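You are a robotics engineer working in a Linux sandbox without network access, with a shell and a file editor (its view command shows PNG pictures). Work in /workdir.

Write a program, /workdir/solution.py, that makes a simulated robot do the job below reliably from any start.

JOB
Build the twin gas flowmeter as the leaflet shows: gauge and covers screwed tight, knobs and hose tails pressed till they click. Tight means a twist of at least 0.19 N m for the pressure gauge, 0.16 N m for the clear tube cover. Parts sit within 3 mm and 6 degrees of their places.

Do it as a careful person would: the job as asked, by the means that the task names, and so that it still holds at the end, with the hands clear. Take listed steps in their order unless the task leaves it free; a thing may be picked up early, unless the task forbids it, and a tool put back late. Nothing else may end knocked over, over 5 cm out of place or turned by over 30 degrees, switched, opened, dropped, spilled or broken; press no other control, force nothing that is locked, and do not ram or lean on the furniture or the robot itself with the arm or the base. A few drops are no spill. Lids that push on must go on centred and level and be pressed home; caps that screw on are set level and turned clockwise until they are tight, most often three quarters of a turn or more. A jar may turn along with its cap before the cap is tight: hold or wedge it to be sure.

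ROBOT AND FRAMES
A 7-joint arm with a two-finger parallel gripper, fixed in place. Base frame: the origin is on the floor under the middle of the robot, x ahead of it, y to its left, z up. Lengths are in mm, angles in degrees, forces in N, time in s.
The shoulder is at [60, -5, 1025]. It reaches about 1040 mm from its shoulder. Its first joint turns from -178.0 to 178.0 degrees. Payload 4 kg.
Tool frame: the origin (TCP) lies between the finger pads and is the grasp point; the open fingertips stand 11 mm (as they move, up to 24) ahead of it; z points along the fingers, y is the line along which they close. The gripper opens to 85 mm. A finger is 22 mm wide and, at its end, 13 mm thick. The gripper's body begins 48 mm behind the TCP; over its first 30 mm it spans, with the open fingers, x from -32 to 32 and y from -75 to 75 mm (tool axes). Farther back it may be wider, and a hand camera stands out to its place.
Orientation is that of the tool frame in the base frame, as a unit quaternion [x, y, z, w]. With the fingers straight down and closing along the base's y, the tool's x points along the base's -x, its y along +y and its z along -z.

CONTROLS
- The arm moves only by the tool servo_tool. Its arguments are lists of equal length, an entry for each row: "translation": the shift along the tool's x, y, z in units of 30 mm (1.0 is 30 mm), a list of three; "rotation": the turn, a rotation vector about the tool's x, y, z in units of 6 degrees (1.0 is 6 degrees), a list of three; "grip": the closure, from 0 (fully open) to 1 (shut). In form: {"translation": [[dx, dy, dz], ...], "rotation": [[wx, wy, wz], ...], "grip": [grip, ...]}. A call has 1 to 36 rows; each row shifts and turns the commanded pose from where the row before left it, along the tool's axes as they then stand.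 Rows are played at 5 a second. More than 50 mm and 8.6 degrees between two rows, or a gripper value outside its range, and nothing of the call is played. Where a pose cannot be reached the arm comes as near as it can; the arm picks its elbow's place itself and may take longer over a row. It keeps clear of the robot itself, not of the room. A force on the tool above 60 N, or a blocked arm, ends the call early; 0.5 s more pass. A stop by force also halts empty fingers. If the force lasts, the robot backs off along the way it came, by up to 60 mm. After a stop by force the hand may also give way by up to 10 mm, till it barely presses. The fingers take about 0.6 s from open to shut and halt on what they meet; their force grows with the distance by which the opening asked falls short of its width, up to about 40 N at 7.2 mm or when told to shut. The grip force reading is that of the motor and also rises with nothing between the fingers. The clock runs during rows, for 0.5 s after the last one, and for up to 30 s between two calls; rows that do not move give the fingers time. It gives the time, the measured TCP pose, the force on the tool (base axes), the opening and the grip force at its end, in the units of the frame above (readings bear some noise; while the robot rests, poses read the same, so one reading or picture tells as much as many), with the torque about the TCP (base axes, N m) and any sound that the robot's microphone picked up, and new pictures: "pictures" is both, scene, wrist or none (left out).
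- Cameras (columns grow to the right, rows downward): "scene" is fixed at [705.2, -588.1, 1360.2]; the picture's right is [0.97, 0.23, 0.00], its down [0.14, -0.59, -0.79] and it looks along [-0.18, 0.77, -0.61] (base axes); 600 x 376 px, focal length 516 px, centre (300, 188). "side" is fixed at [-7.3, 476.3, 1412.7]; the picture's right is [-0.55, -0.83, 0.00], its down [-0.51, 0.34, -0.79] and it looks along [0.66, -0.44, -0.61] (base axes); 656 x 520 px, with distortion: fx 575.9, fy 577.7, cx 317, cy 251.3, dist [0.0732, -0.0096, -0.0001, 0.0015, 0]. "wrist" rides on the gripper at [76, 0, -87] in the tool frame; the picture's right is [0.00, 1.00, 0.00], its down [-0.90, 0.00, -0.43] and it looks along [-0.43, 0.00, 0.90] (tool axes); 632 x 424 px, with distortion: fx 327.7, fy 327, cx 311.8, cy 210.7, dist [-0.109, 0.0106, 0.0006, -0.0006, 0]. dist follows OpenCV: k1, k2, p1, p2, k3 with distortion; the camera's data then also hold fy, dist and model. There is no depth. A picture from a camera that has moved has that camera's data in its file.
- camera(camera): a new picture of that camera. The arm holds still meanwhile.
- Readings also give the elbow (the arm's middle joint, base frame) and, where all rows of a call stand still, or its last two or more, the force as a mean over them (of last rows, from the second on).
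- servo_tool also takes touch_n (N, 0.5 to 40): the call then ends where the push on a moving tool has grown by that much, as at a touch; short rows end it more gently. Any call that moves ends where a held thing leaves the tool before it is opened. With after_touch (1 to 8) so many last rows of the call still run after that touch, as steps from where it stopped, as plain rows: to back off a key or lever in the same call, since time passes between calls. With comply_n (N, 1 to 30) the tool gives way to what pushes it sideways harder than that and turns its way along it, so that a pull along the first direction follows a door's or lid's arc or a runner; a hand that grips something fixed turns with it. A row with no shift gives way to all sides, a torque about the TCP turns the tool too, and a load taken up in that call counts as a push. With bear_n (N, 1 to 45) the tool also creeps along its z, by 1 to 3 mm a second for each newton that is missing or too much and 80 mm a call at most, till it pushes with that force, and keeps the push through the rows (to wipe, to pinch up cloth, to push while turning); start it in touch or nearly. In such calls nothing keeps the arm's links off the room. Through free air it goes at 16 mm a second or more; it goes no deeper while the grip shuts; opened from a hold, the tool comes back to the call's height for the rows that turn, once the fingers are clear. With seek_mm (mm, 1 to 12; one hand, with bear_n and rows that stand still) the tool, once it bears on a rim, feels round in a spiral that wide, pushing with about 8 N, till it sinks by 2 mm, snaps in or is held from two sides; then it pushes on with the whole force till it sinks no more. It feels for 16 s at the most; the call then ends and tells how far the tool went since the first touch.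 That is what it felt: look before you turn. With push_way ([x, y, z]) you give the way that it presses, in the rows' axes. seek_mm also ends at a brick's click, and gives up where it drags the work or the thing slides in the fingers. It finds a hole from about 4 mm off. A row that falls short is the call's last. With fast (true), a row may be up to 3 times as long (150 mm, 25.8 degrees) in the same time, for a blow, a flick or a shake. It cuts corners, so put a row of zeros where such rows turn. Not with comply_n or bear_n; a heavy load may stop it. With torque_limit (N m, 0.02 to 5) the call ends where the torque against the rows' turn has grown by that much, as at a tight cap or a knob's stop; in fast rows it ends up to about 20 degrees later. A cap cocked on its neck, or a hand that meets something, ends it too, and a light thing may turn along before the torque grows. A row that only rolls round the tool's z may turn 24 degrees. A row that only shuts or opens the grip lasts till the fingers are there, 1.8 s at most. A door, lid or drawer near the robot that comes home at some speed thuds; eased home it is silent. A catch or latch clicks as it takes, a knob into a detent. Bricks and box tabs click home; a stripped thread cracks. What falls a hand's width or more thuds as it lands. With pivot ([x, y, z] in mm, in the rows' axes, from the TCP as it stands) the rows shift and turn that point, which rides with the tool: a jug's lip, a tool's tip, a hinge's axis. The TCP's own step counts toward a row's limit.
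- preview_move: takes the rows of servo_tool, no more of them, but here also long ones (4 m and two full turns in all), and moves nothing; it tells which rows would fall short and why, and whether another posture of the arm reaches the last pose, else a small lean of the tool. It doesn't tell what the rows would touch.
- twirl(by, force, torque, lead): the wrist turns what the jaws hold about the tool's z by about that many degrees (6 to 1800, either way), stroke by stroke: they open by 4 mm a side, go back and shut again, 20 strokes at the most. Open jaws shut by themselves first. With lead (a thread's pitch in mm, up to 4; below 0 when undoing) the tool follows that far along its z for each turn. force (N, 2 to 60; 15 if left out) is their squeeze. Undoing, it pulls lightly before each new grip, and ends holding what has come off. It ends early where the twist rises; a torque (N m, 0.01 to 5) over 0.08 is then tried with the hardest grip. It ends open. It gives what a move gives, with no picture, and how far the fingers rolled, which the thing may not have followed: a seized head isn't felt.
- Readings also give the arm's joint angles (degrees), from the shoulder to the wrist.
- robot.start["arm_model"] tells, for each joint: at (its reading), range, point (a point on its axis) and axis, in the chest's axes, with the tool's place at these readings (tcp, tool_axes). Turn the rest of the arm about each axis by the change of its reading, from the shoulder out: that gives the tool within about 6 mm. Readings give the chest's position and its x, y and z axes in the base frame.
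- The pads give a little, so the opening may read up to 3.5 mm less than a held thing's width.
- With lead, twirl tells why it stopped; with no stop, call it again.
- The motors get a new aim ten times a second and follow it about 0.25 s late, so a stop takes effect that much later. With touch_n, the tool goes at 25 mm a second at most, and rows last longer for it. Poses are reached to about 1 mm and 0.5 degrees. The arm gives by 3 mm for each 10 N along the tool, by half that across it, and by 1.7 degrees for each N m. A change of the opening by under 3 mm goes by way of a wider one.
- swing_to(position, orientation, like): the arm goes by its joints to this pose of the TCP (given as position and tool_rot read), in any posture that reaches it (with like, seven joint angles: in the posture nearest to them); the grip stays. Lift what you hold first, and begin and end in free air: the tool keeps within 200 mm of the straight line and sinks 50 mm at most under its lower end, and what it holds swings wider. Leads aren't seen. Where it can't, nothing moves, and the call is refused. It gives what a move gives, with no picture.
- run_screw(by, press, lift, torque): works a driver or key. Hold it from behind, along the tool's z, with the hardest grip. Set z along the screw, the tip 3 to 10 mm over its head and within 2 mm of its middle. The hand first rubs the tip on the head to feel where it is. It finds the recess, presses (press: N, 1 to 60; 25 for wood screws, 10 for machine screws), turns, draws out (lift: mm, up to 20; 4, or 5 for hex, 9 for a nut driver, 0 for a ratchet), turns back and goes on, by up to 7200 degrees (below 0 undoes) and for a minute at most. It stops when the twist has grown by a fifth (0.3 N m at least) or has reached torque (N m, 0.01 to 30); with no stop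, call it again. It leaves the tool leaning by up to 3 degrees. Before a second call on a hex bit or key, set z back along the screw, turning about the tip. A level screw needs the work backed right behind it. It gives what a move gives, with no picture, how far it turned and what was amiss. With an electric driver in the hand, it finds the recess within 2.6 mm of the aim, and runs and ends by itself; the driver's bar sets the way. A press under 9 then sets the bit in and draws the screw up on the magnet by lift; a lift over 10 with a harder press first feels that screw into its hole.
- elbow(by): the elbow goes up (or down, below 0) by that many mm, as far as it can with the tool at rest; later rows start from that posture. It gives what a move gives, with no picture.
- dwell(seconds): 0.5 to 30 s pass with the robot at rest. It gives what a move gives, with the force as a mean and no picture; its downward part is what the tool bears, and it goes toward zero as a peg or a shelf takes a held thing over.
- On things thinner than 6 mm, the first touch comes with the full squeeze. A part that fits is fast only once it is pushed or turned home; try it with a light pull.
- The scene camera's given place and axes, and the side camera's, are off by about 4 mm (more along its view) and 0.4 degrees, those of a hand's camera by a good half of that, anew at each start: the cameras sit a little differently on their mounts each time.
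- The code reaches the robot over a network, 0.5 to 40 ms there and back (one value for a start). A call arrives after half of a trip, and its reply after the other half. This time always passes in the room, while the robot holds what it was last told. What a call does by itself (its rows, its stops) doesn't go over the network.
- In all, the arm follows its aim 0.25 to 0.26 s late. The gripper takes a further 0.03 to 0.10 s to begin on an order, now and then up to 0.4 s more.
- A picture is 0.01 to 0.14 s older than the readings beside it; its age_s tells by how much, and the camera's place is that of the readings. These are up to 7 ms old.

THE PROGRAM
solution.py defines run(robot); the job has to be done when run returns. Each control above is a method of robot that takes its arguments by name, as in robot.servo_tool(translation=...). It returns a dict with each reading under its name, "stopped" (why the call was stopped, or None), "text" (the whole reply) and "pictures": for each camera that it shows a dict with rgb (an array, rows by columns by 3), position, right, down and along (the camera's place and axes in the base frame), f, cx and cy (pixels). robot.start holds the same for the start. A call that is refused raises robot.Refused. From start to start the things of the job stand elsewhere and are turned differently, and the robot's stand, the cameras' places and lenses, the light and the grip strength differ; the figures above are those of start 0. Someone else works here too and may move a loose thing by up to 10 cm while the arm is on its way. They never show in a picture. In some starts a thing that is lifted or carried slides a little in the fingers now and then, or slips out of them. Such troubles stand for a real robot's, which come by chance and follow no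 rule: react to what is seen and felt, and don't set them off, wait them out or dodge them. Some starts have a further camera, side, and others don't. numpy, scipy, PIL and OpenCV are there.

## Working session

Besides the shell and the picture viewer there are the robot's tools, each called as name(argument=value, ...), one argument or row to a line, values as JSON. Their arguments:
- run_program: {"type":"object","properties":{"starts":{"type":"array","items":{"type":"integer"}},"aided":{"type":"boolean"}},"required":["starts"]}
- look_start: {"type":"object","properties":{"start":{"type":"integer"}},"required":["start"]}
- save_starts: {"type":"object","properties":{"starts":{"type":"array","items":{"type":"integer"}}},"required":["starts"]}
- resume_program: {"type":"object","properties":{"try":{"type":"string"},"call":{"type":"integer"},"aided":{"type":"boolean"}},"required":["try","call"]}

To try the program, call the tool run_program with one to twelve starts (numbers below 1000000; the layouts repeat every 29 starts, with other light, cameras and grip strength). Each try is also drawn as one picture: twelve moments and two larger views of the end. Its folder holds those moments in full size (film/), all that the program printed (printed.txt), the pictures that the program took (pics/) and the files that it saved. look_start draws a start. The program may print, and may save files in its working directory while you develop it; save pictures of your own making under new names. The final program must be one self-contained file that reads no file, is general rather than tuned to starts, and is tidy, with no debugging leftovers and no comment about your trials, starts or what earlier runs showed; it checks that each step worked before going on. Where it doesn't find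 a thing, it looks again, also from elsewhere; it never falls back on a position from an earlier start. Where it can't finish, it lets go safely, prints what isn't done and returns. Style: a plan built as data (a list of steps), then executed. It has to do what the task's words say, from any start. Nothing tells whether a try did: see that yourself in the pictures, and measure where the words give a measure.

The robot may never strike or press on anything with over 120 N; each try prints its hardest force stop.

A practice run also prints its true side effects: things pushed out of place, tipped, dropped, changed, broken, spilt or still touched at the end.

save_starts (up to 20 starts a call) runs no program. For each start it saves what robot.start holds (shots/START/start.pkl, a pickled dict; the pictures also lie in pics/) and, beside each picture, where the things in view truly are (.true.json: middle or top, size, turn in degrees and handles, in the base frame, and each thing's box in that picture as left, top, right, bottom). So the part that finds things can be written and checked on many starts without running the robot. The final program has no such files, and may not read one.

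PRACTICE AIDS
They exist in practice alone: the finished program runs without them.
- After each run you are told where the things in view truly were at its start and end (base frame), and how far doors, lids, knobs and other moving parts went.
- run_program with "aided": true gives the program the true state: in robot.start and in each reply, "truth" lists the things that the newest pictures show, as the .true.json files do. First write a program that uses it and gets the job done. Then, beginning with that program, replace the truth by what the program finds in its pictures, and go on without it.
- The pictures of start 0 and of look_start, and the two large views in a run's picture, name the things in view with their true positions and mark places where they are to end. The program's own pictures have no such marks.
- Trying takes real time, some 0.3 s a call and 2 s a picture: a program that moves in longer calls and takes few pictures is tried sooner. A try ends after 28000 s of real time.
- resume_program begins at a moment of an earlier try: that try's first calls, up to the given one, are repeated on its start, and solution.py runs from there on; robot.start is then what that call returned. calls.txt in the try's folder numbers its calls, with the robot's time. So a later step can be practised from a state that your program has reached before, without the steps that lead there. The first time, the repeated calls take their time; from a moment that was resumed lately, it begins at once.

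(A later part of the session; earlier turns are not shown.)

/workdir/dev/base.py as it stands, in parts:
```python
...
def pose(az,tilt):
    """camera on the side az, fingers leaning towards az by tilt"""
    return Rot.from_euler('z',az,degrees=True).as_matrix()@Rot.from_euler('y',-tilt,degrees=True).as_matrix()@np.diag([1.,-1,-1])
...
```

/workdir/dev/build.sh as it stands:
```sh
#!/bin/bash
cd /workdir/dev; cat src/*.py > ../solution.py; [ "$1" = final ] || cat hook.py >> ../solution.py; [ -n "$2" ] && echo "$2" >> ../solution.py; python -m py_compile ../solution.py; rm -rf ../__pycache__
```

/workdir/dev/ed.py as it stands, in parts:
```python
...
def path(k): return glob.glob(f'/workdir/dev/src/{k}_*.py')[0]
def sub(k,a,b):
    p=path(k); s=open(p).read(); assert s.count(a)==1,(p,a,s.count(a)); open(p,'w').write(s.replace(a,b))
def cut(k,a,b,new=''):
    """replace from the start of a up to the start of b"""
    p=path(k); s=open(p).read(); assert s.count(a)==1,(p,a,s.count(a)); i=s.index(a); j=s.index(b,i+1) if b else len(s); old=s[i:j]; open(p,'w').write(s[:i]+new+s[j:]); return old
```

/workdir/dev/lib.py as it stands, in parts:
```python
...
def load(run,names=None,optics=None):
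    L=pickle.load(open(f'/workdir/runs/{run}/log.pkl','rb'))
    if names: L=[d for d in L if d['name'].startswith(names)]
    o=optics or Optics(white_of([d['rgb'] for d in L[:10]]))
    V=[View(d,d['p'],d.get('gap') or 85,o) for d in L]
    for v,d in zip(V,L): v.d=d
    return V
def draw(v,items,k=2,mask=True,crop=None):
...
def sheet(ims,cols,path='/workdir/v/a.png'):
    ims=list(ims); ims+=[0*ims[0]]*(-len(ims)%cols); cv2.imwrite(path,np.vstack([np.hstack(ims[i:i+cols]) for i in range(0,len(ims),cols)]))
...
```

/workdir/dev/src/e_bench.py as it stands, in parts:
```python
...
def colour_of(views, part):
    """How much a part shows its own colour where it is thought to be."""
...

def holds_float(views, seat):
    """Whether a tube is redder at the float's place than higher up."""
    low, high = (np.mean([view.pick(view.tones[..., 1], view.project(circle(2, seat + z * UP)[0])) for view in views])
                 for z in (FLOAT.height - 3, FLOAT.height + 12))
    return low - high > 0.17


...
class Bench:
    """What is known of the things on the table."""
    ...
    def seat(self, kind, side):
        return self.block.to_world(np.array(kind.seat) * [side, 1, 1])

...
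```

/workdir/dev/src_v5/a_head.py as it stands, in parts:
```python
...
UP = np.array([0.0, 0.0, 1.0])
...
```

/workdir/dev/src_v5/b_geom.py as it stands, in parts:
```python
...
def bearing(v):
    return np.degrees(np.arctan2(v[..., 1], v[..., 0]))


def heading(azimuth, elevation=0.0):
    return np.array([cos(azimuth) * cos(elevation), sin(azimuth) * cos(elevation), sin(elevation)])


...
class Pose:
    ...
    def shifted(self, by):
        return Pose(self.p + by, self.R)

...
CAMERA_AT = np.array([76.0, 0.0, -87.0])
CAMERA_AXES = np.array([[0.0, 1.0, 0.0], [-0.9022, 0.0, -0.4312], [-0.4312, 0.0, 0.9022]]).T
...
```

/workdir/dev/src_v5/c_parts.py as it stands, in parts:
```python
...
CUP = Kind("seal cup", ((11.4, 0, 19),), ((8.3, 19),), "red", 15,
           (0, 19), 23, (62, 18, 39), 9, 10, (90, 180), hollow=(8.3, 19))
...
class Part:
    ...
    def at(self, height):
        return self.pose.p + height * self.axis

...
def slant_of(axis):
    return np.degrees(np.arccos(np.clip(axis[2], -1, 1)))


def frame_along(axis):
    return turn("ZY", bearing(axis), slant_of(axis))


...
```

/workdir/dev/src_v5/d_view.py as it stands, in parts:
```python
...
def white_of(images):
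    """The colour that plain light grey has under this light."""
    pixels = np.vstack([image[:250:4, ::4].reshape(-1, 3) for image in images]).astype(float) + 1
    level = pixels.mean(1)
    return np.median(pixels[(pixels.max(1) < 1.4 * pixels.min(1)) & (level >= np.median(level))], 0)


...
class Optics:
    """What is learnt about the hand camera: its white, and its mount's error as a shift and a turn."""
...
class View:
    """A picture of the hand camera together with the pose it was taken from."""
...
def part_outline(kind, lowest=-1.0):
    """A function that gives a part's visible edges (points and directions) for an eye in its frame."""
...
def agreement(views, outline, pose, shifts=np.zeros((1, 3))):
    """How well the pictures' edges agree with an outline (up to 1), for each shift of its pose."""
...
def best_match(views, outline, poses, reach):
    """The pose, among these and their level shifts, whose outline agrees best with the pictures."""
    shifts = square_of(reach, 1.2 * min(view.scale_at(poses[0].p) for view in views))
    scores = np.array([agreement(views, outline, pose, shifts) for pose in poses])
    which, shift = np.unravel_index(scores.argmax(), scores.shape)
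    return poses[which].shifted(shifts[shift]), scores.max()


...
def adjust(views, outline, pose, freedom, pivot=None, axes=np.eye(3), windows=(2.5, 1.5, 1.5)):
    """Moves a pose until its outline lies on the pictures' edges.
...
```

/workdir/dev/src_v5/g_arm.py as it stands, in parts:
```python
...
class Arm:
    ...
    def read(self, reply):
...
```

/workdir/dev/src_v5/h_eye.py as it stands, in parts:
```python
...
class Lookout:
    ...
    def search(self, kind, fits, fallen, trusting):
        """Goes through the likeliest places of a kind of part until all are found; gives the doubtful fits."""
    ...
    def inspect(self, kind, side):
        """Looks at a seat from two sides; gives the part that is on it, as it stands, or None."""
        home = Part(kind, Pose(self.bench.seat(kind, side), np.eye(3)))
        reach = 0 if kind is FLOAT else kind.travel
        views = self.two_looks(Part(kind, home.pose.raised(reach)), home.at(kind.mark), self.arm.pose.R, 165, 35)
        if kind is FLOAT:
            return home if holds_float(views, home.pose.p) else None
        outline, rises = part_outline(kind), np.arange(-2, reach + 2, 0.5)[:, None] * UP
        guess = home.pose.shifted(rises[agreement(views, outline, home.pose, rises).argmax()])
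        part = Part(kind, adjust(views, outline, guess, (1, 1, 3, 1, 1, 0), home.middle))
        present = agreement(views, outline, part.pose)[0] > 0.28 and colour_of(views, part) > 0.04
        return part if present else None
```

View /workdir/v/a.png

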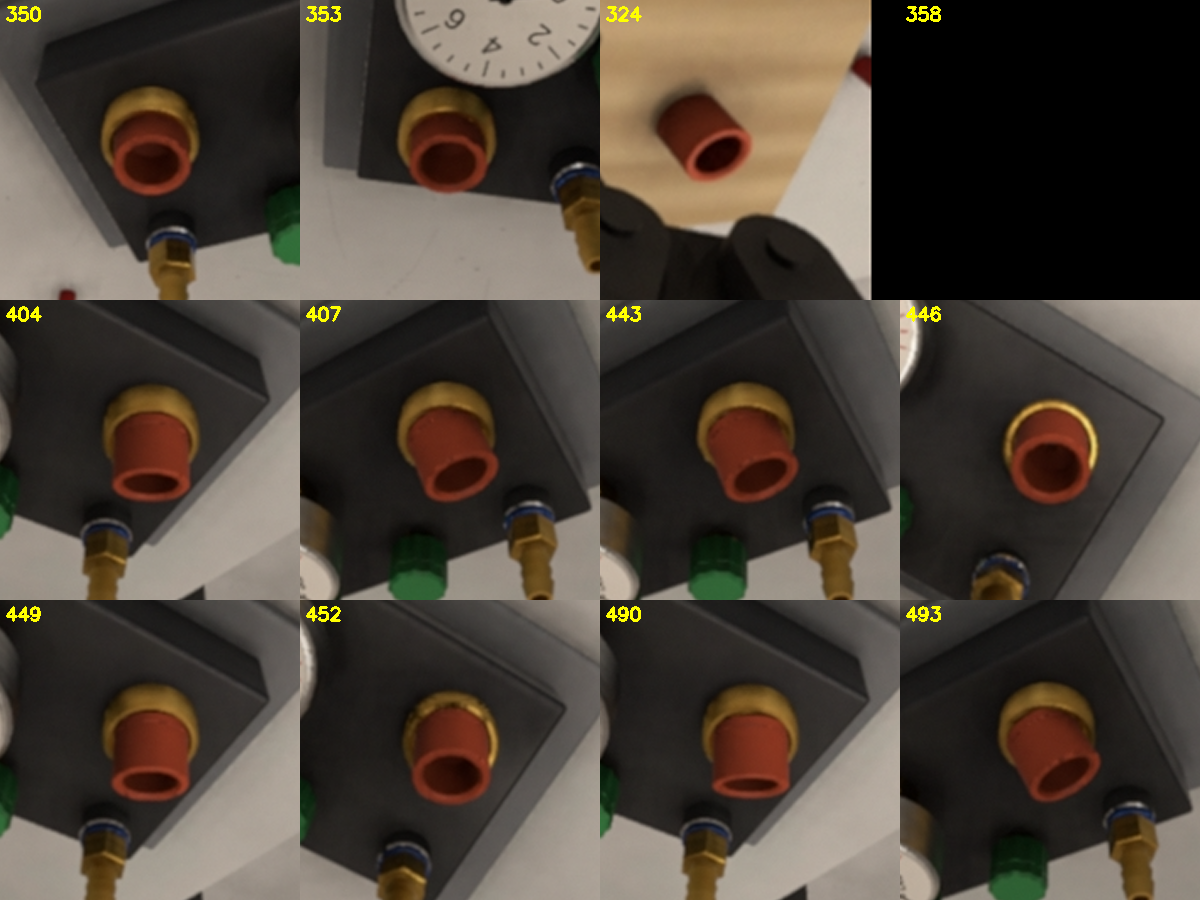

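```bash
cd /workdir/dev; ./build.sh dev; grep -h "enter \[" ../runs/02[468]_start*/log.txt | grep " 19 \[4 12\]" | head -3; python - <<'EOF'
import glob,re
# cups: how enter went in earlier logs
import collections
rows=[]
for f in sorted(glob.glob('/workdir/runs/02[1-8]_start*/log.txt')):
    L=open(f).read().split('\n'); 
    for i,l in enumerate(L):
        m=re.search(r'inspect cup (-?1) => (.*)',l)
        if m:
            j=i
            while j>0 and 'bring cup' not in L[j]: j-=1
            n=sum('servo' in x for x in L[j:i]); e=[x for x in L[j:i] if 'foot-mouth' in x]
            rows.append((f.split('/')[-2],n,m.group(2)[:70],e[-1].split('foot-mouth')[1][:26] if e else ''))
print(len(rows),collections.Counter(r[1] for r in rows))
print(collections.Counter(re.search(r' s(\d+)',r[2]).group(1) if ' s' in r[2] else None for r in rows))
for r in rows:
    if r[1]>8 or not re.search(r' s[012] ',r[2]): print(r)
EOF
```

```text
   696 #395    enter [729.89 -13.25 788.  ] 19 [4 12] => None foot-mouth [ 0.1  -0.53 -9.1 ] (0s)
   745 #426    enter [640.45 -99.14 788.  ] 19 [4 12] => None foot-mouth [-0.57  0.1  -9.3 ] (0s)
   666 #358    enter [874.8   44.76 788.  ] 19 [4 12] => None foot-mouth [-0.15  0.86 -7.6 ] (0s)
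126 Counter({6: 112, 13: 6, 14: 2, 34: 1, 169: 1, 157: 1, 127: 1, 27: 1, 20: 1})
Counter({'1': 83, '0': 33, None: 10})
('021_start101', 34, '<cup [724.  90. 788.] s1 err[ 0.8 -0.3 -1.3] t0>  (0s)', ' [-0.64  0.08 -9.41] (0s)')
('021_start92', 13, '<cup [770.  60. 788.] s1 err[ 0.9 -0.7 -0.8] t0>  (0s)', ' [ 0.51  0.65 -8.7 ] (0s)')
('021_start96', 169, 'None  (1s)', ' [-0.09  0.19 -9.81] (0s)')
('022_start116', 14, 'None  (0s)', ' [ 0.82 -0.39 -9.1 ] (0s)')
('023_start118', 13, 'None  (0s)', ' [ 0.35 -0.25 -9.2 ] (0s)')
('023_start119', 13, 'None  (0s)', ' [ 0.12 -0.3  -8.61] (0s)')
('023_start119', 13, 'None  (0s)', ' [ 0.12 -0.3  -8.61] (0s)')
('023_start119', 13, 'None  (0s)', ' [ 0.12 -0.3  -8.61] (0s)')
('023_start119', 13, 'None  (1s)', ' [ 0.12 -0.3  -8.61] (0s)')
('023_start137', 157, 'None  (0s)', ' [ 0.85 -0.21 -9.8 ] (0s)')
('023_start138', 127, 'None  (0s)', ' [  0.14  -0.06 -10.  ] (0')
('026_start210', 27, '<cup [883. 178. 788.] s1 err[ 0.2  0.5 -1.3] t0>  (1s)', ' [-0.63  0.1  -9.19] (0s)')
('026_start224', 14, 'None  (0s)', ' [ 0.7   0.54 -8.  ] (0s)')
('026_start225', 20, '<cup [772. -22. 788.] s1 err[-0.2 -0.3 -0.7] t0>  (1s)', ' [ 0.51  0.7  -8.5 ] (0s)')
```

run_program(
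  starts=[240],
  aided=true,
)

```text
start 240: the program ran to its end; ended at 1245 s after 714 calls; force stops 0; side effects: none; picture: runs/030_start240/film.png
truly, at the start (base frame, mm): gas block middle [650.0, 44.0, 768.0], turned -122.0 degrees; rubber seal cup middle [363.0, 451.0, 769.0], turned 25.0 degrees; scale tube middle [453.0, 446.0, 784.0], turned -48.0 degrees; red float middle [462.0, 188.0, 749.0], turned 126.0 degrees; white tube stopper middle [251.0, 479.0, 750.0], turned 68.0 degrees; rubber seal cup middle [401.0, 254.0, 769.0], turned -29.0 degrees; scale tube middle [496.0, 399.0, 784.0], turned -48.0 degrees; red float middle [644.0, 227.0, 749.0], turned -7.0 degrees; white tube stopper middle [582.0, 442.0, 750.0], turned -164.0 degrees; pressure gauge middle [336.0, 297.0, 776.0], turned -48.0 degrees; clear tube cover middle [405.0, 494.0, 811.0], turned -48.0 degrees; green valve knob middle [272.0, 404.0, 769.0], turned -73.0 degrees; brass hose tail middle [206.0, 312.0, 760.0], turned 147.0 degrees; clear tube cover middle [492.0, 306.0, 811.0], turned 150.0 degrees; green valve knob middle [313.0, 373.0, 769.0], turned -138.0 degrees; brass hose tail middle [727.0, 248.0, 760.0], turned 123.0 degrees
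truly, at the end (base frame, mm): gas block middle [650.0, 44.0, 768.0], turned -122.0 degrees; rubber seal cup middle [694.0, 89.0, 788.0], turned -8.0 degrees; scale tube middle [628.0, -15.0, 823.0], turned -143.0 degrees; red float middle [629.0, -15.0, 812.0], turned 144.0 degrees; white tube stopper middle [628.0, -15.0, 865.0], turned -2.0 degrees; rubber seal cup middle [628.0, -15.0, 788.0], turned -65.0 degrees; scale tube middle [694.0, 89.0, 823.0], turned -82.0 degrees; red float middle [695.0, 89.0, 812.0], turned -35.0 degrees; white tube stopper middle [694.0, 90.0, 865.0], turned 164.0 degrees; pressure gauge middle [662.0, 37.0, 803.0], turned -89.0 degrees; clear tube cover middle [695.0, 89.0, 831.0], turned -90.0 degrees; green valve knob middle [610.0, 40.0, 794.0], turned -130.0 degrees; brass hose tail middle [586.0, 2.0, 802.0], turned 80.0 degrees; clear tube cover middle [629.0, -16.0, 831.0], turned 119.0 degrees; green valve knob middle [637.0, 82.0, 794.0], turned 145.0 degrees; brass hose tail middle [661.0, 120.0, 802.0], turned 115.0 degrees
The flowmeter is built.
```

```bash
cd /workdir/dev; ./lg 030_start240 "calibrate|sight|inspect|enter" 150 | head -40; ./lg 030_start240 . 150 | awk '/sight <cup/{f=1} /sight <tube/{f=0} f'
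```

```text
 31 #25 calibrate mount [0.26 0.08 1.17 -0.11 0.26 -0.06] err [0.15 -0.35]
 60 #45 calibrate mount [0.79 -0.44 0.02 -0.09 0.33 0.] err [0.24 -0.38] (1s)
 150 #83 sight <gauge [336. 296. 776.] s0 err[0.3 -0.7 -0.5] t0> .. m0.78
 327 #166 inspect gauge 1 => <gauge [661. 37. 803.] s1 err[-0.5 -0. -0.5] t0>
 340 #170 sight <knob [314. 374. 769.] s0 err[0.5 1.1 0.] t0> .. m0.79
 368 #188 enter [636.97 81.59 796.] 21 [4 12] foot-mouth [0.67 0.16 -10.9]
 378 #197 inspect knob -1 => <knob [637. 82. 793.] s0 err[0.4 -0.2 -1.5] t0>
 386 #202 sight <knob [272. 404. 769.] s0 err[0.5 0.2 0.] t0> .. m0.77
 414 #219 enter [610.25 39.32 796.] 21 [4 12] foot-mouth [0.42 0.63 -11.7]
 423 #228 inspect knob 1 => <knob [611. 40. 792.] s0 err[-0.3 -0.3 -1.6] t0>
 429 #231 sight <tail [727. 248. 760.] s0 err[-0.4 -0.5 0.5] t0> .. m0.38
 461 #255 enter [661.01 119.62 791.] 20 [4 12] foot-mouth [-0.41 0.68 -10.08]
 471 #264 inspect tail -1 => <tail [661. 120. 802.] s0 err[0.1 0.2 -0.4] t0>
 480 #268 sight <tail [207. 313. 760.] s0 err[0.6 0.6 0.5] t0> .. m0.52
 506 #285 enter [586.21 1.29 791.] 20 [4 12] foot-mouth [0.75 0.59 -10.]
 516 #294 inspect tail 1 => <tail [586. 2. 801.] s0 err[-0.6 -0.3 -0.8] t0>
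 524 #299 sight <cup [364. 452. 770.] s0 err[0.6 0.6 0.5] t0> .. m0.94
 551 #317 enter [694.78 88.81 788.] 19 [4 12] foot-mouth [0.53 0.56 -8.8]
 562 #326 inspect cup -1 => <cup [695. 89. 787.] s1 err[-0.4 -0.1 -2.1] t0>
 567 #329 sight <cup [401. 255. 770.] s0 err[0.2 0.6 0.5] t0> .. m0.90
 591 #346 enter [628.52 -16. 788.] 19 [4 12] foot-mouth [0.96 0.34 -8.9]
 600 #354 inspect cup 1 => <cup [629. -16. 788.] s0 err[-0.2 -0.1 -0.8] t0>
 608 #359 sight <tube [496. 399. 784.] s0 err[0.2 -0. 0.] t0> .. m0.53
 635 #377 enter [694.78 88.81 797.5] 24.5 [4 12] foot-mouth [0.58 1.33 -14.4]
 646 #386 inspect tube -1 => <tube [694. 89. 821.] s1 err[0.3 -0.8 -1.8] t0>
 653 #389 sight <tube [453. 447. 784.] s0 err[-0.2 0.8 0.] t0> .. m0.53
 681 #406 enter [628.52 -16. 797.5] 24.5 [4 12] foot-mouth [0.93 1.22 -14.4]
 690 #415 inspect tube 1 => <tube [628. -16. 821.] s1 err[0.4 -0.6 -1.7] t0>
 696 #418 sight <float [645. 227. 749.] s0 err[0.6 -0. -0.1] t0> .. m0.82
 715 #434 enter [694.78 88.81 863.] 6.0 [2.5] foot-mouth [0.43 0.53 -7.6]
 724 #442 inspect float -1 => <float [695. 89. 812.] s0 err[-0.2 -0.2 -0.1] t0>
 736 #449 sight <float [463. 188. 749.] s0 err[0.6 -0.2 -0.1] t0> .. m0.82
 762 #468 enter [628.52 -16. 863.] 6.0 [2.5] foot-mouth [0.7 1.26 -7.2]
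 771 #476 inspect float 1 => <float [629. -16. 812.] s0 err[-0.5 -1. -0.1] t0>
 778 #480 sight <stopper [582. 442. 750.] s0 err[0.2 -0.2 -0.1] t0> .. m0.56
 804 #497 enter [694.78 88.81 863.] 18 [4 12] foot-mouth [0.37 1.13 -7.52]
 835 #511 inspect stopper -1 => <stopper [695. 90. 865.] s0 err[-0.4 -0.4 -0.1] t0> (1s)
 844 #515 sight <stopper [251. 479. 750.] s0 err[-0.1 -0. -0.1] t0> .. m0.51
 872 #532 enter [628.52 -16. 863.] 18 [4 12] foot-mouth [0.74 -0.33 -8.3]
 882 #541 inspect stopper 1 => <stopper [628. -16. 865.] s0 err[0.5 -0.7 -0.1] t0>
 524 #299 sight <cup [364. 452. 770.] s0 err[0.6 0.6 0.5] t0> .. m0.94
 526 #300 tcp [364.8 450.7 828.8] az41 F [0.3, -0.6, 0.0] Tz 0.0 gap 36.4 q [-11 10 53 -22] 
 526 #301 tcp [363.7 452.8 828.9] az41 F [-1.1, 0.1, 0.4] Tz -0.01 gap 36.4 q [-11 10 54 -22] 
 529 #302 tcp [364.5 452. 810.6] az41 F [0.7, 0.0, -0.4] Tz -0.01 gap 36.4 q [-11 10 52 -22] 
 530 #303 tcp [364. 450.6 799.6] az41 F [-0.2, 0.2, 0.0] Tz -0.03 gap 36.4 q [-11 10 50 -23] 
 531 #304 tcp [362.9 451.9 795.] az41 F [-0.4, 0.3, -0.1] Tz -0.02 gap 36.4 q [-11 10 49 -23] 
 532 #305 tcp [364.1 451.6 793.8] az41 F [-0.6, 0.0, -0.4] Tz 0.0 gap 36.4 q [-11 10 49 -23] 
 533 #306 tcp [364.3 451.6 793.9] az41 F [0.4, -0.8, 0.7] Tz 0.0 gap 21.9 q [-11 10 49 -23] 
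 533 #306 take <cup [364. 452. 770.] s0 err[0.6 0.6 0.5] t0> => T(P[364. 452. 794.] az41 t0 > P[695. 89. 813.] az8 t0 w23+13 ) (1s)
 542 #311 carry P[695. 89. 836.] az8 t-0
 542 #311 bring cup -1 => T(P[364. 452. 794.] az41 t0 > P[695. 89. 813.] az8 t0 w23+13 ) (1s)
 544 #312 foot [695.1 89.1 797.5] az8 F [-0.1, 0.0, 0.3] Tz -0.01 gap 21.9 q [-3 3 68 -1] 
 544 #313 foot [695.1 89.2 794.5] az8 F [0.6, -0.2, -0.1] Tz 0.01 gap 21.9 q [-3 3 68 -1] 
 545 #314 foot [694.2 88.5 791.8] az8 F [-0.1, 0.2, -0.5] Tz -0.01 gap 21.9 q [-3 3 67 -1] 
 546 #315 foot [694.1 88.4 789.3] az8 F [0.9, 0.4, 0.5] Tz 0.0 gap 21.9 q [-3 3 67 -1] 
 548 #316 foot [695.3 89.2 787.2] az8 F [1.5, 1.7, -0.8] Tz -0.04 [0.07, -0.07] gap 21.9 q [-4 3 67 -1] STOP 5
 551 #317 foot [695.3 89.4 779.2] az8 F [1.5, 1.2, 1.0] Tz -0.01 [0.03, -0.02] gap 21.9 q [-3 3 66 -1] STOP 15
 551 #317 enter [694.78 88.81 788.] 19 [4 12] foot-mouth [0.53 0.56 -8.8]
 562 #326 inspect cup -1 => <cup [695. 89. 787.] s1 err[-0.4 -0.1 -2.1] t0>
 562 #326 confirm cup -1
 562 #326 push_in cup -1 (1s)
 567 #329 sight <cup [401. 255. 770.] s0 err[0.2 0.6 0.5] t0> .. m0.90
 568 #330 tcp [403.4 255.3 828.4] az37 F [0.1, 0.0, 0.0] Tz -0.03 gap 36.5 q [-3 3 40 -2] 
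 569 #331 tcp [401. 253.8 828.8] az37 F [-0.8, 0.2, -0.1] Tz 0.0 gap 36.5 q [-4 3 39 -2] 
 572 #332 tcp [401.3 253.7 808.8] az37 F [0.1, -0.7, -0.1] Tz 0.0 gap 36.5 q [-3 3 35 -2] 
 573 #333 tcp [400.1 255.9 799.6] az37 F [0.1, 0.8, 0.3] Tz -0.01 gap 36.5 q [-3 3 34 -3] 
 574 #334 tcp [401.9 254.7 794.4] az37 F [-0.2, 0.1, 0.2] Tz 0.02 gap 36.5 q [-3 3 33 -2] 
 574 #335 tcp [401. 253.6 793.7] az37 F [-0.2, 0.6, 0.7] Tz 0.01 gap 36.5 q [-3 3 33 -2] 
 576 #336 tcp [401. 253.7 793.8] az37 F [-1.3, -0.4, -0.6] Tz 0.01 gap 22.5 q [-3 3 33 -2] 
 576 #336 take <cup [401. 255. 770.] s0 err[0.2 0.6 0.5] t0> => T(P[401. 255. 794.] az37 t0 > P[629. -16. 813.] az-2 t0 w23+13 ) (1s)
 583 #340 carry P[628. -16. 836.] az-2 t0
 583 #340 bring cup 1 => T(P[401. 255. 794.] az37 t0 > P[629. -16. 813.] az-2 t0 w23+13 ) (1s)
 584 #341 foot [629.4 -15.4 797.7] az-2 F [-0.1, -0.4, -0.4] Tz -0.03 gap 22.5 q [5 -4 56 3] 
 585 #342 foot [627.8 -15.3 792.9] az-2 F [0.5, -0.3, -0.8] Tz 0.0 gap 22.5 q [5 -4 55 3] 
 586 #343 foot [628.6 -16.4 791.7] az-2 F [-0.1, 0.0, 0.5] Tz 0.02 gap 22.5 q [5 -5 55 3] 
 586 #344 foot [628.7 -16.1 789.6] az-2 F [0.2, 0.6, -0.7] Tz -0.02 gap 22.5 q [5 -5 55 3] 
 588 #345 foot [629.3 -16.3 787.7] az-2 F [-0.3, 0.8, 0.9] Tz 0.0 [-0.01, 0.03] gap 22.5 q [5 -5 54 3] STOP 6
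 591 #346 foot [629.5 -15.7 779.1] az-2 F [0.9, 1.2, 1.1] Tz 0.0 [0.05, -0.01] gap 22.5 q [5 -5 53 3] STOP 14
 591 #346 enter [628.52 -16. 788.] 19 [4 12] foot-mouth [0.96 0.34 -8.9]
 600 #354 inspect cup 1 => <cup [629. -16. 788.] s0 err[-0.2 -0.1 -0.8] t0>
 600 #354 confirm cup 1
 600 #354 push_in cup 1 (1s)
```

```bash
cd /workdir/dev; cat src/d_view.py | sed -n '1,330p'
```

```text
# ---------------------------------------------------------------- pictures

LENS = ("f", "fy", "cx", "cy", "dist", "right", "down", "along")


def ramp(values, low, high):
    return np.clip((values - low) / (high - low), 0, 1)


def blur(image, sigma):
    return cv2.GaussianBlur(image, (0, 0), sigma)


def white_of(images):
    """The colour that plain light grey has under this light."""
    pixels = np.vstack([image[:250:4, ::4].reshape(-1, 3) for image in images]).astype(float) + 1
    level = pixels.mean(1)
    return np.median(pixels[(pixels.max(1) < 1.4 * pixels.min(1)) & (level >= np.median(level))], 0)


@dataclass
class Optics:
    """What is learnt about the hand camera: its white, and its mount's error as a shift and a turn."""
    white: np.ndarray = None
    mount: np.ndarray = field(default_factory=lambda: np.zeros(6))


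class View:
    """A picture of the hand camera together with the pose it was taken from."""

    def __init__(self, picture, position, gap, optics):
        self.rgb, self.gap, self.optics = np.ascontiguousarray(picture["rgb"], np.uint8), gap, optics
        self.lens = {"fy": picture["f"], "dist": np.zeros(5), **{key: picture[key] for key in LENS if key in picture}}
        axes = np.array([picture["right"], picture["down"], picture["along"]]).T
        self.tool = Pose(position, Rotation.from_matrix(axes @ CAMERA_AXES.T).as_matrix())
        self.focal, self.centre = np.array([self.lens[key] for key in LENS[:4]], float).reshape(2, 2)
        self.distortion = np.array(self.lens["dist"], float)

    def camera(self, change=0.0):
        mount = self.optics.mount + change
        return Pose(self.tool.to_world(CAMERA_AT + mount[:3]), self.tool.R @ CAMERA_AXES @ spin(mount[3:]))

    def project(self, points, change=0.0):
        local = self.camera(change).to_local(points)
        x, y = np.moveaxis(local[..., :2] / np.maximum(local[..., 2:], 1.0), -1, 0)
        k1, k2, p1, p2, _ = self.distortion
        r2 = x * x + y * y
        gain = 1 + k1 * r2 + k2 * r2 * r2
        bent = np.stack([x * gain + 2 * p1 * x * y + p2 * (r2 + 2 * x * x),
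                         y * gain + 2 * p2 * x * y + p1 * (r2 + 2 * y * y)], -1)
        return np.clip(bent, -20, 20) * self.focal + self.centre

    def rays(self, pixels):
        flat = cv2.undistortPoints(((pixels - self.centre) / self.focal)[:, None], np.eye(3), self.distortion)
        return unit(np.c_[flat[:, 0], np.ones(len(flat))] @ self.camera().R.T)

    def scale_at(self, point):
        """Millimetres to a pixel."""
        return norm(point - self.camera().p) / self.focal[0]

    def pick(self, image, pixels):
        index = np.rint(pixels).astype(int)
        return image[index[..., 1].clip(0, image.shape[0] - 1), index[..., 0].clip(0, image.shape[1] - 1)]

    def shows(self, points):
        return self.pick(self.open_sight, self.project(points)) > 0

    def halved(self):
        """The same view at half the size, in which a rough guess still meets its edges."""
        return View({"rgb": cv2.resize(self.rgb, None, fx=0.5, fy=0.5, interpolation=cv2.INTER_AREA),
                     **self.lens, **{key: self.lens[key] / 2 for key in LENS[:4]}},
                    self.tool.p, self.gap, self.optics)

    def compare(self, earlier):
        """Adds the map "new" of the edges that an earlier picture from the same place does not have."""
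        before = cv2.dilate(abs(earlier.edges), np.ones((7, 7), np.uint8))
        self.colours["new"] = np.uint8(255 * ramp(blur(ramp(abs(self.edges) - before, 0.15, 0.5), 2), 0, 0.4))

    @cached_property
    def open_sight(self):
        """Mask of the picture without its border and the fingers."""
        mask = np.zeros(self.rgb.shape[:2], np.uint8)
        mask[4:-4, 4:-4] = 1
        for box, side in product(finger_boxes(self.gap + 1), (1, -1)):
            points = self.tool.to_world(box_surface(*box, 10) * [1, side, 1])
            pixels = self.project(points[self.camera().to_local(points)[:, 2] > 25])
            cv2.fillConvexPoly(mask, cv2.convexHull(np.rint(pixels).astype(np.int32)), 0)
        return mask

    @property
    def tones(self):
        """Brightness, redness and blueness on a log scale; plain light grey is about 0 in each."""
        logs = np.float32(np.log(np.arange(256)[:, None, None] / self.optics.white + 0.08))
        return cv2.transform(cv2.LUT(self.rgb, logs), np.array([[1 / 3, 1 / 3, 1 / 3], [1, -1, 0], [0, -1, 1]]))

    @property
    def contrasts(self):
        """The tones, weighted so that a change of colour counts for more than a shadow."""
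        return cv2.transform(self.tones, np.diag([1.0, 3.0, 3.0]))

    @cached_property
    def edges(self):
        """Direction of the edge at each pixel as a doubled angle; its length is 1 at a sharp edge."""
        fine, broad = ((cv2.Sobel(image, -1, 1, 0) + 1j * cv2.Sobel(image, -1, 0, 1)) / 8
                       for image in (blur(self.contrasts, 0.8), blur(self.contrasts, 3)))
        power = (abs(fine) ** 2).sum(2) + 1e-9
        sharp = ramp((fine * broad.conj()).real.sum(2) / power, 1.0, 0.55)
        return (sharp * (fine ** 2).sum(2) / (power + 0.022 ** 2)).astype(np.complex64)

    @cached_property
    def colours(self):
        """How much each pixel looks like each of the kit's colours, from 0 to 1."""
        level, red, blue = cv2.split(blur(self.tones, 0.8))
        grey, cyan = ramp(np.hypot(red, blue), 0.22, 0.12), blue - red
        bright = blur(level, 2)
        maps = {"red": ramp(red, 0.3, 0.55),
                "green": ramp(-red, 0.15, 0.35) * ramp(-blue, 0.0, 0.2),
                "blue": ramp(blue, 0.15, 0.35),
                "brass": ramp(-blue, 0.25, 0.6) * ramp(red, 0.5, 0.35) * ramp(red, 0.0, 0.1),
                "wood": ramp(-blue, 0.1, 0.2) * ramp(red, 0.4, 0.3) * ramp(red, 0.03, 0.08),
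                "white": grey * ramp(bright - blur(level, 9), 0.02, 0.14) * ramp(bright, -0.3, -0.1)}
        maps["new"] = np.zeros_like(level)
        maps["dark"] = grey * ramp(level, -0.3, -0.5)
        maps["cyan"] = ramp(cyan, -0.15, 0.0) * ramp(cyan - blur(cyan, 12), 0.03, 0.25) * ramp(level, -0.9, -0.6)
        return {name: np.uint8(255 * image) for name, image in maps.items()}


def colour_at(views, colour, points):
    """How much the points show a colour, as a mean over the views that have them in sight."""
    total, seen = 0.0, 0.0
    for view in views:
        pixels = view.project(points)
        shown = view.pick(view.open_sight, pixels)
        total, seen = total + shown * (view.pick(view.colours[colour], pixels) / 255), seen + shown
    return total / np.maximum(seen, min(len(views), 1.5))


# ---------------------------------------------------------------- outlines and their fit to pictures

def circle(radius, centre, spacing=2.0):
    """Points of a level circle and their outward directions."""
    angles = np.linspace(0, 360, max(12, int(2 * np.pi * radius / spacing)), endpoint=False)
    outward = np.c_[cos(angles), sin(angles), 0 * angles]
    return centre + radius * outward, outward


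def rectangle(half_x, half_y, z):
    """Points of a level rectangle and their outward directions."""
    points, outward = [], []
    for way in np.array([(1, 0, 0), (0, 1, 0), (-1, 0, 0), (0, -1, 0)], float):
        points.append((way + np.linspace(-0.9, 0.9, 14)[:, None] * np.cross(UP, way)) * [half_x, half_y, 0] + z * UP)
        outward.append(np.tile(way, (14, 1)))
    return np.vstack(points), np.vstack(outward)


def far_rims(rims, eye):
    """Of rims with their outward directions, the stretches that stand out against what is behind them."""
    points, outward = map(np.vstack, zip(*rims))
    far = (unit(eye - points) * outward).sum(1) < 0.05
    return points[far], np.cross(UP, outward[far])


def block_outline(eye):
    rims = [rectangle(*slab) for slab in BLOCK_SLABS]
    for x, y, radius, z, way in BLOCK_RINGS:
        points, outward = circle(radius, np.array([x, y, z]), 2.5)
        if radius > 2 or unit(eye - points[0])[2] > 0.8:
            rims.append((points, outward if way > 0 else outward / 100))
    return far_rims(rims, eye)


def tray_outline(_eye):
    points, outward = rectangle(*TRAY_HALVES, TRAY_HEIGHT)
    return points, np.cross(UP, outward)


def leaflet_outline(_eye):
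    points = np.array([(side * (LEAFLET_HALF - inset), y, 0.0)
                       for side, inset, y in product((1, -1), (0, LEAFLET_BORDER), range(20, 200, 6))])
    return points, 0 * points + [0, 1, 0]


def hidden_by(cylinder, points, eye):
    """Which points an upright cylinder about the origin hides from the eye."""
    radius, low, high = cylinder
    ray = eye - points
    a, b = (ray[:, :2] ** 2).sum(1) + 1e-9, (ray[:, :2] * points[:, :2]).sum(1)
    root = np.sqrt(np.maximum(b * b - a * ((points[:, :2] ** 2).sum(1) - (radius - 0.3) ** 2), 0))
    ends = (np.array([[low + 0.3], [high - 0.3]]) - points[:, 2]) / np.where(ray[:, 2] == 0, 1e-9, ray[:, 2])
    return np.max([(-b - root) / a, ends.min(0), 0 * a], 0) < np.minimum((-b + root) / a, ends.max(0))


@lru_cache(None)
def rims_of(kind):
    rings = {(r, z) for r, low, high in kind.looks for z in (low, high)
             if not any(wider > r and z in (a, b) for wider, a, b in kind.looks)}
    points, outward = map(np.vstack, zip(*(circle(r, z * UP) for r, z in sorted(rings) + list(kind.rings))))
    return points, np.cross(UP, outward)


def part_outline(kind, lowest=-1.0):
    """A function that gives a part's visible edges (points and directions) for an eye in its frame."""
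    def outline(eye):
        points, tangents = ([item] for item in rims_of(kind))
        for (radius, low, high), side in product(kind.looks, (1, -1)):
            if norm(eye[:2]) > 1.5 * radius:
                graze = bearing(eye) + side * np.degrees(np.arccos(radius / norm(eye[:2])))
                spacing = 2.0 * (1 + kind.clear) / norm(unit(eye)[:2])
                heights = np.arange(low + 1, high, spacing)[:, None]
                points.append(radius * heading(graze) + heights * UP)
                tangents.append(UP + 0 * heights)
        points, tangents = np.vstack(points), np.vstack(tangents)
        shown = points[:, 2] > lowest
        for cylinder in kind.looks:
            if not kind.clear or cylinder[2] - cylinder[1] < 20:
                shown &= ~hidden_by(cylinder, points, eye)
        return points[shown], tangents[shown]
    return outline


def traced(view, outline, pose):
    """An outline's points in sight: their pixels, their normals there, and the share of line each stands for."""
    points, tangents = outline(pose.to_local(view.camera().p))
    pixels = view.project(pose.to_world(points))
    along = (view.project(pose.to_world(points + 0.1 * unit(tangents))) - pixels) * 10
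    shown = view.pick(view.open_sight, pixels) > 0
    share = np.minimum(norm(along) * view.scale_at(pose.p), 1) ** 2
    return points[shown], pixels[shown], unit(along)[shown, ::-1] * [1, -1], share[shown]


def agreement(views, outline, pose, shifts=np.zeros((1, 3))):
    """How well the pictures' edges agree with an outline (up to 1), for each shift of its pose."""
    total, count = np.zeros(len(shifts)), 0
    for view in views:
        points, pixels, normals, share = traced(view, outline, pose)
        if len(points):
            middle = pose.to_world(points.mean(0))
            moved = pixels + (view.project(middle + shifts) - view.project(middle))[:, None]
            edge = view.pick(view.edges, moved) * (normals @ [1, -1j]) ** 2
            total += np.maximum(3 * edge.real - 2 * abs(edge), -0.3 * abs(edge)) @ share
            count += share.sum()
    return total / max(count, 15)


def square_of(reach, step):
    line = np.arange(-np.ceil(reach / step), np.ceil(reach / step) + 0.5) * step
    return np.array([(x, y, 0.0) for x in line for y in line])


def best_match(views, outline, poses, reach):
    """The pose, among these and their level shifts, whose outline agrees best with the pictures."""
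    shifts = square_of(reach, 1.2 * min(view.scale_at(poses[0].p) for view in views))
    scores = np.array([agreement(views, outline, pose, shifts) for pose in poses])
    which, shift = np.unravel_index(scores.argmax(), scores.shape)
    return poses[which].shifted(shifts[shift]), scores.max()


def nearest_match(view, outline, pose, window):
    """The points of an outline, put where the whole of it agrees best with the picture within a window of pixels."""
    moved, score = best_match([view], outline, [pose], window * view.scale_at(pose.p))
    points, pixels, normals, share = traced(view, outline, moved)
    return points, pixels, normals, share * ramp(score, 0.15, 0.4)


def nearest_edges(view, outline, pose, window):
    """For each point of an outline, the strongest edge across it within a window of pixels."""
    points, pixels, normals, share = traced(view, outline, pose)
    steps = np.arange(-window - 2, window + 2.1, 0.25)
    probes = pixels[:, None] + steps[:, None] * normals[:, None]
    profiles = np.stack([ndimage.map_coordinates(layer, [probes[..., 1], probes[..., 0]], order=1)
                         for layer in cv2.split(view.contrasts)], -1)
    strength = norm(ndimage.gaussian_filter1d(profiles, 2.5, axis=1, order=1)) * 4
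    before, here, after = strength[:, 7:-9], strength[:, 8:-8], strength[:, 9:-7]
    peaks = np.where((here >= before) & (here > after), here / (1 + (steps[8:-8] / window) ** 2), 0)
    best = np.arange(len(points)), peaks.argmax(1)
    bend = np.minimum(before[best] - 2 * here[best] + after[best], -1e-9)
    offset = steps[8:-8][best[1]] + 0.125 * (before[best] - after[best]) / bend
    found = peaks[best] > 0.02
    return (points[found], (pixels + offset[:, None] * normals)[found], normals[found],
            (share * ramp(here[best], 0.0, 0.1))[found])


def adjust(views, outline, pose, freedom, pivot=None, axes=np.eye(3), windows=(2.5, 1.5, 1.5)):
    """Moves a pose until its outline lies on the pictures' edges.

    `freedom` says how far it may be off along and about `axes`. With six more numbers the camera's
    mount is corrected as well.
    """
    pivot = pose.p if pivot is None else pivot
    freedom = np.r_[freedom, np.zeros(12 - len(freedom))]

    def placed(x):
        about = spin(axes @ x[3:6])
        return Pose(pivot + about @ (pose.p - pivot) + axes @ x[:3], about @ pose.R)

    def misfit(x):
        return np.concatenate([((view.project(placed(x).to_world(points), x[6:]) - pixels) * normals).sum(1)
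                               for view, (points, pixels, normals, _) in zip(views, marks)])

    x, free, mount = np.zeros(12), np.flatnonzero(freedom), views[0].optics.mount.copy()
    for window in windows:
        views[0].optics.mount = mount + x[6:]
        marks = [(nearest_edges if window < 6 else nearest_match)(view, outline, placed(x), window) for view in views]
        views[0].optics.mount = mount
        trust = np.concatenate([mark[3] for mark in marks])
        slopes = np.stack([(misfit(x + 0.01 * np.eye(12)[i]) - misfit(x)) * 100 for i in free], 1)
        for _ in range(5):
            off = misfit(x)
            weighted = slopes.T * trust / (1 + (off * 3 / window) ** 2)
            x[free] -= np.linalg.solve(weighted @ slopes + np.diag(freedom[free] ** -2.0),
                                       weighted @ off + x[free] / freedom[free] ** 2)
    views[0].optics.mount = mount + x[6:]
    return placed(x)
```

```bash
cd /workdir/dev; python - <<'EOF'
import glob,re,numpy as np,collections
for kind in ('cup','knob','tail','tube','stopper'):
  rows=[]
  for f in sorted(glob.glob('/workdir/runs/0[23][0-9]_start*/log.txt')):
    if '027_' in f: continue
    L=open(f).read().split('\n')
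    for i,l in enumerate(L):
        if f'bring {kind}' in l and '=>' in l:
            j=i+1; S=[]
            while j<len(L) and 'servo foot' in L[j]: S.append(L[j]); j+=1
            if j>=len(L) or 'enter' not in L[j] or 'foot-mouth' not in L[j]: continue
            m=np.array(re.search(r'enter \[([^\]]*)\]',L[j]).group(1).split(),float)
            P=[np.array(re.search(r'foot \[([^\]]*)\]',s).group(1).split(),float)-m for s in S]
            st=[k for k,s in enumerate(S) if 'stopped' in s]
            if st: rows.append((f.split('/')[-2],len(S),P[st[0]][2],np.hypot(*P[st[0]-1][:2]),P[min(st[0]+1,len(P)-1)][2]))
  z=np.array([r[2] for r in rows]); e=np.array([r[3] for r in rows])
  print(kind,len(rows),'first stop z pct',np.percentile(z,[0,5,25,50,75,95,100]).round(1),'lat err pct',np.percentile(e,[50,90,100]).round(1),collections.Counter(r[1] for r in rows))
  print('   odd',[(r[0],r[1],round(r[2],1),round(r[3],1),round(r[4],1)) for r in rows if r[1]>8][:8])
EOF
```

```text
cup 118 first stop z pct [-9.7 -9.2 -8.9 -8.2 -3.6 -0.7  0.1] lat err pct [0.6 1.  1.2] Counter({6: 114, 34: 1, 13: 1, 27: 1, 20: 1})
   odd [('021_start101', 34, np.float64(-0.8), np.float64(0.5), np.float64(-1.1)), ('021_start92', 13, np.float64(-1.0), np.float64(0.8), np.float64(-0.3)), ('026_start210', 27, np.float64(-0.2), np.float64(0.8), np.float64(-0.6)), ('026_start225', 20, np.float64(-0.5), np.float64(0.7), np.float64(-1.4))]
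knob 125 first stop z pct [-14.4 -11.9 -11.3 -10.9  -3.3  -1.8  -1.3] lat err pct [0.7 1.2 2.2] Counter({6: 125})
   odd []
tail 121 first stop z pct [-10.3 -10.   -9.3  -8.7  -2.   -0.9   2.6] lat err pct [0.6 1.  1.4] Counter({6: 113, 13: 4, 20: 3, 27: 1})
   odd [('021_start101', 20, np.float64(-1.5), np.float64(1.4), np.float64(-1.7)), ('021_start88', 20, np.float64(-0.9), np.float64(0.6), np.float64(-1.5)), ('023_start129', 20, np.float64(-0.7), np.float64(0.5), np.float64(-1.7)), ('024_start203', 27, np.float64(-1.3), np.float64(0.4), np.float64(-1.9)), ('024_start212', 13, np.float64(-1.3), np.float64(0.8), np.float64(-1.7)), ('026_start210', 13, np.float64(-0.7), np.float64(0.6), np.float64(-1.8)), ('028_start231', 13, np.float64(-1.2), np.float64(1.0), np.float64(-1.2)), ('030_start240', 13, np.float64(-0.4), np.float64(0.5), np.float64(-0.8))]
tube 118 first stop z pct [-15.5 -14.8 -14.6 -14.5 -14.4 -12.2  -0.9] lat err pct [0.6 1.1 1.9] Counter({6: 118})
   odd []
stopper 110 first stop z pct [-8.9 -8.4 -8.2 -8.1 -8.  -7.8 -6.6] lat err pct [0.6 1.1 1.6] Counter({6: 109, 2: 1})
   odd []
```

```bash
cd /workdir/dev; cat > /tmp/e2.py <<'EOF'
import sys; sys.path.insert(0,'/workdir/dev')
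from ed import *
sub('e','''def holds_float(views, seat):''','''def fit_on_seat(views, home):
    """The part that is on the seat of `home`, as it stands there, be it high or cocked; or None."""
    kind, outline = home.kind, part_outline(home.kind)
    rises = np.arange(-2, kind.travel + 2, 0.5)[:, None] * UP
    guess = home.pose.shifted(rises[agreement(views, outline, home.pose, rises).argmax()])
    part = Part(kind, adjust(views, outline, guess, (1, 1, 3, 1, 1, 0), home.middle))
    fit = agreement(views, outline, part.pose)[0]
    if kind.height < 45:
        axes = [heading(azimuth, 90 - lean) for lean in (10, 17, 24, 31) for azimuth in range(0, 360, 24)]
        guesses = [Pose(home.at(kind.travel) - depth * axis, frame_along(axis)) for axis in axes for depth in (1, 3, 5)]
        guess = best_match(views, outline, guesses, 1.5)[0]
        cocked = Part(kind, adjust(views, outline, guess, (2, 2, 2, 8, 8, 0), Part(kind, guess).middle))
        better = agreement(views, outline, cocked.pose)[0]
        if slant_of(cocked.axis) > 6 and better > max(fit, 0.28) + 0.12:
            part, fit = cocked, better
    return part if fit > 0.28 and colour_of(views, part) > 0.04 else None


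def holds_float(views, seat):''')
cut('h','''        outline, rises = part_outline(kind), np.arange(-2, reach + 2, 0.5)''',None,'''        return fit_on_seat(views, home)


''')
EOF
python /tmp/e2.py; tail -15 src/h_eye.py
cat > /tmp/t50.py <<'EOF'
import sys; sys.path.insert(0,'/workdir/dev')
from lib import *
import json,re
def parts_scores(views,home):
    kind, outline = home.kind, part_outline(home.kind)
    rises = np.arange(-2, kind.travel + 2, 0.5)[:, None] * UP
    guess = home.pose.shifted(rises[agreement(views, outline, home.pose, rises).argmax()])
    part = Part(kind, adjust(views, outline, guess, (1, 1, 3, 1, 1, 0), home.middle))
    fit = agreement(views, outline, part.pose)[0]
    axes = [heading(azimuth, 90 - lean) for lean in (10, 17, 24, 31) for azimuth in range(0, 360, 24)]
    guesses = [Pose(home.at(kind.travel) - depth * axis, frame_along(axis)) for axis in axes for depth in (1, 3, 5)]
    guess = best_match(views, outline, guesses, 1.5)[0]
    cocked = Part(kind, adjust(views, outline, guess, (2, 2, 2, 8, 8, 0), Part(kind, guess).middle))
    return part,fit,cocked,agreement(views, outline, cocked.pose)[0]
def picviews(run,ns,optics):
    V=[]
    for n in ns:
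        d=json.load(open(f'/workdir/runs/{run}/pics/{n:03d}_wrist.json')); d['rgb']=cv2.imread(f'/workdir/runs/{run}/pics/{n:03d}_wrist.png')[...,::-1]
        R=Rotation.from_matrix(np.array([d['right'],d['down'],d['along']]).T@CAMERA_AXES.T).as_matrix()
        V.append(View(d,np.array(d['position'])-R@CAMERA_AT,85,optics))
    return V
if __name__=='__main__':
    L=pickle.load(open('/workdir/runs/030_start240/log.pkl','rb')); o=Optics(white_of([d['rgb'] for d in L[:7]]),L[-1]['mount']); B=Bench(Pose(*L[-1]['block'])); ims=[]
    for ns,side in (((350,353),-1),((404,407),1),((443,446),1),((490,493),1)):
        V=picviews('029_start240',ns,o); home=Part(CUP,Pose(B.seat(CUP,side),np.eye(3))); t=time.time()
        p,f,c,g=parts_scores(V,home); print(ns,p.middle,'%.0f %.2f'%(slant_of(p.axis),f),'|',c.middle,'%.0f az%.0f %.2f'%(slant_of(c.axis),bearing(c.axis),g),'%.1fs'%(time.time()-t))
        r=fit_on_seat(V,home); ims+=[draw(v,[(part_outline(CUP),r.pose)],3,False,(r.middle,50)) for v in V]
    sheet(ims,4)
EOF
python /tmp/t50.py
```

```text
                raise Setback(f"the {part.kind.name} is no longer where it was")
            if norm(found.middle - part.middle) < 1.5:
                break
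        part.pose = found.pose

    def inspect(self, kind, side):
        """Looks at a seat from two sides; gives the part that is on it, as it stands, or None."""
        home = Part(kind, Pose(self.bench.seat(kind, side), np.eye(3)))
        reach = 0 if kind is FLOAT else kind.travel
        views = self.two_looks(Part(kind, home.pose.raised(reach)), home.at(kind.mark), self.arm.pose.R, 165, 35)
        if kind is FLOAT:
            return home if holds_float(views, home.pose.p) else None
        return fit_on_seat(views, home)


(350, 353) [694.82  88.29 786.9 ] 0 0.57 | [695.45  87.04 791.96] 31 az-52 0.37 0.3s
(404, 407) [628.84 -16.56 794.23] 0 0.28 | [627.31 -16.88 794.05] 20 az175 0.61 0.3s
(443, 446) [628.85 -16.56 794.  ] 0 0.37 | [627.05 -16.58 793.29] 20 az-180 0.71 0.3s
(490, 493) [628.66 -16.57 796.14] 0 0.26 | [626.56 -16.73 794.38] 23 az-176 0.58 0.3s
```

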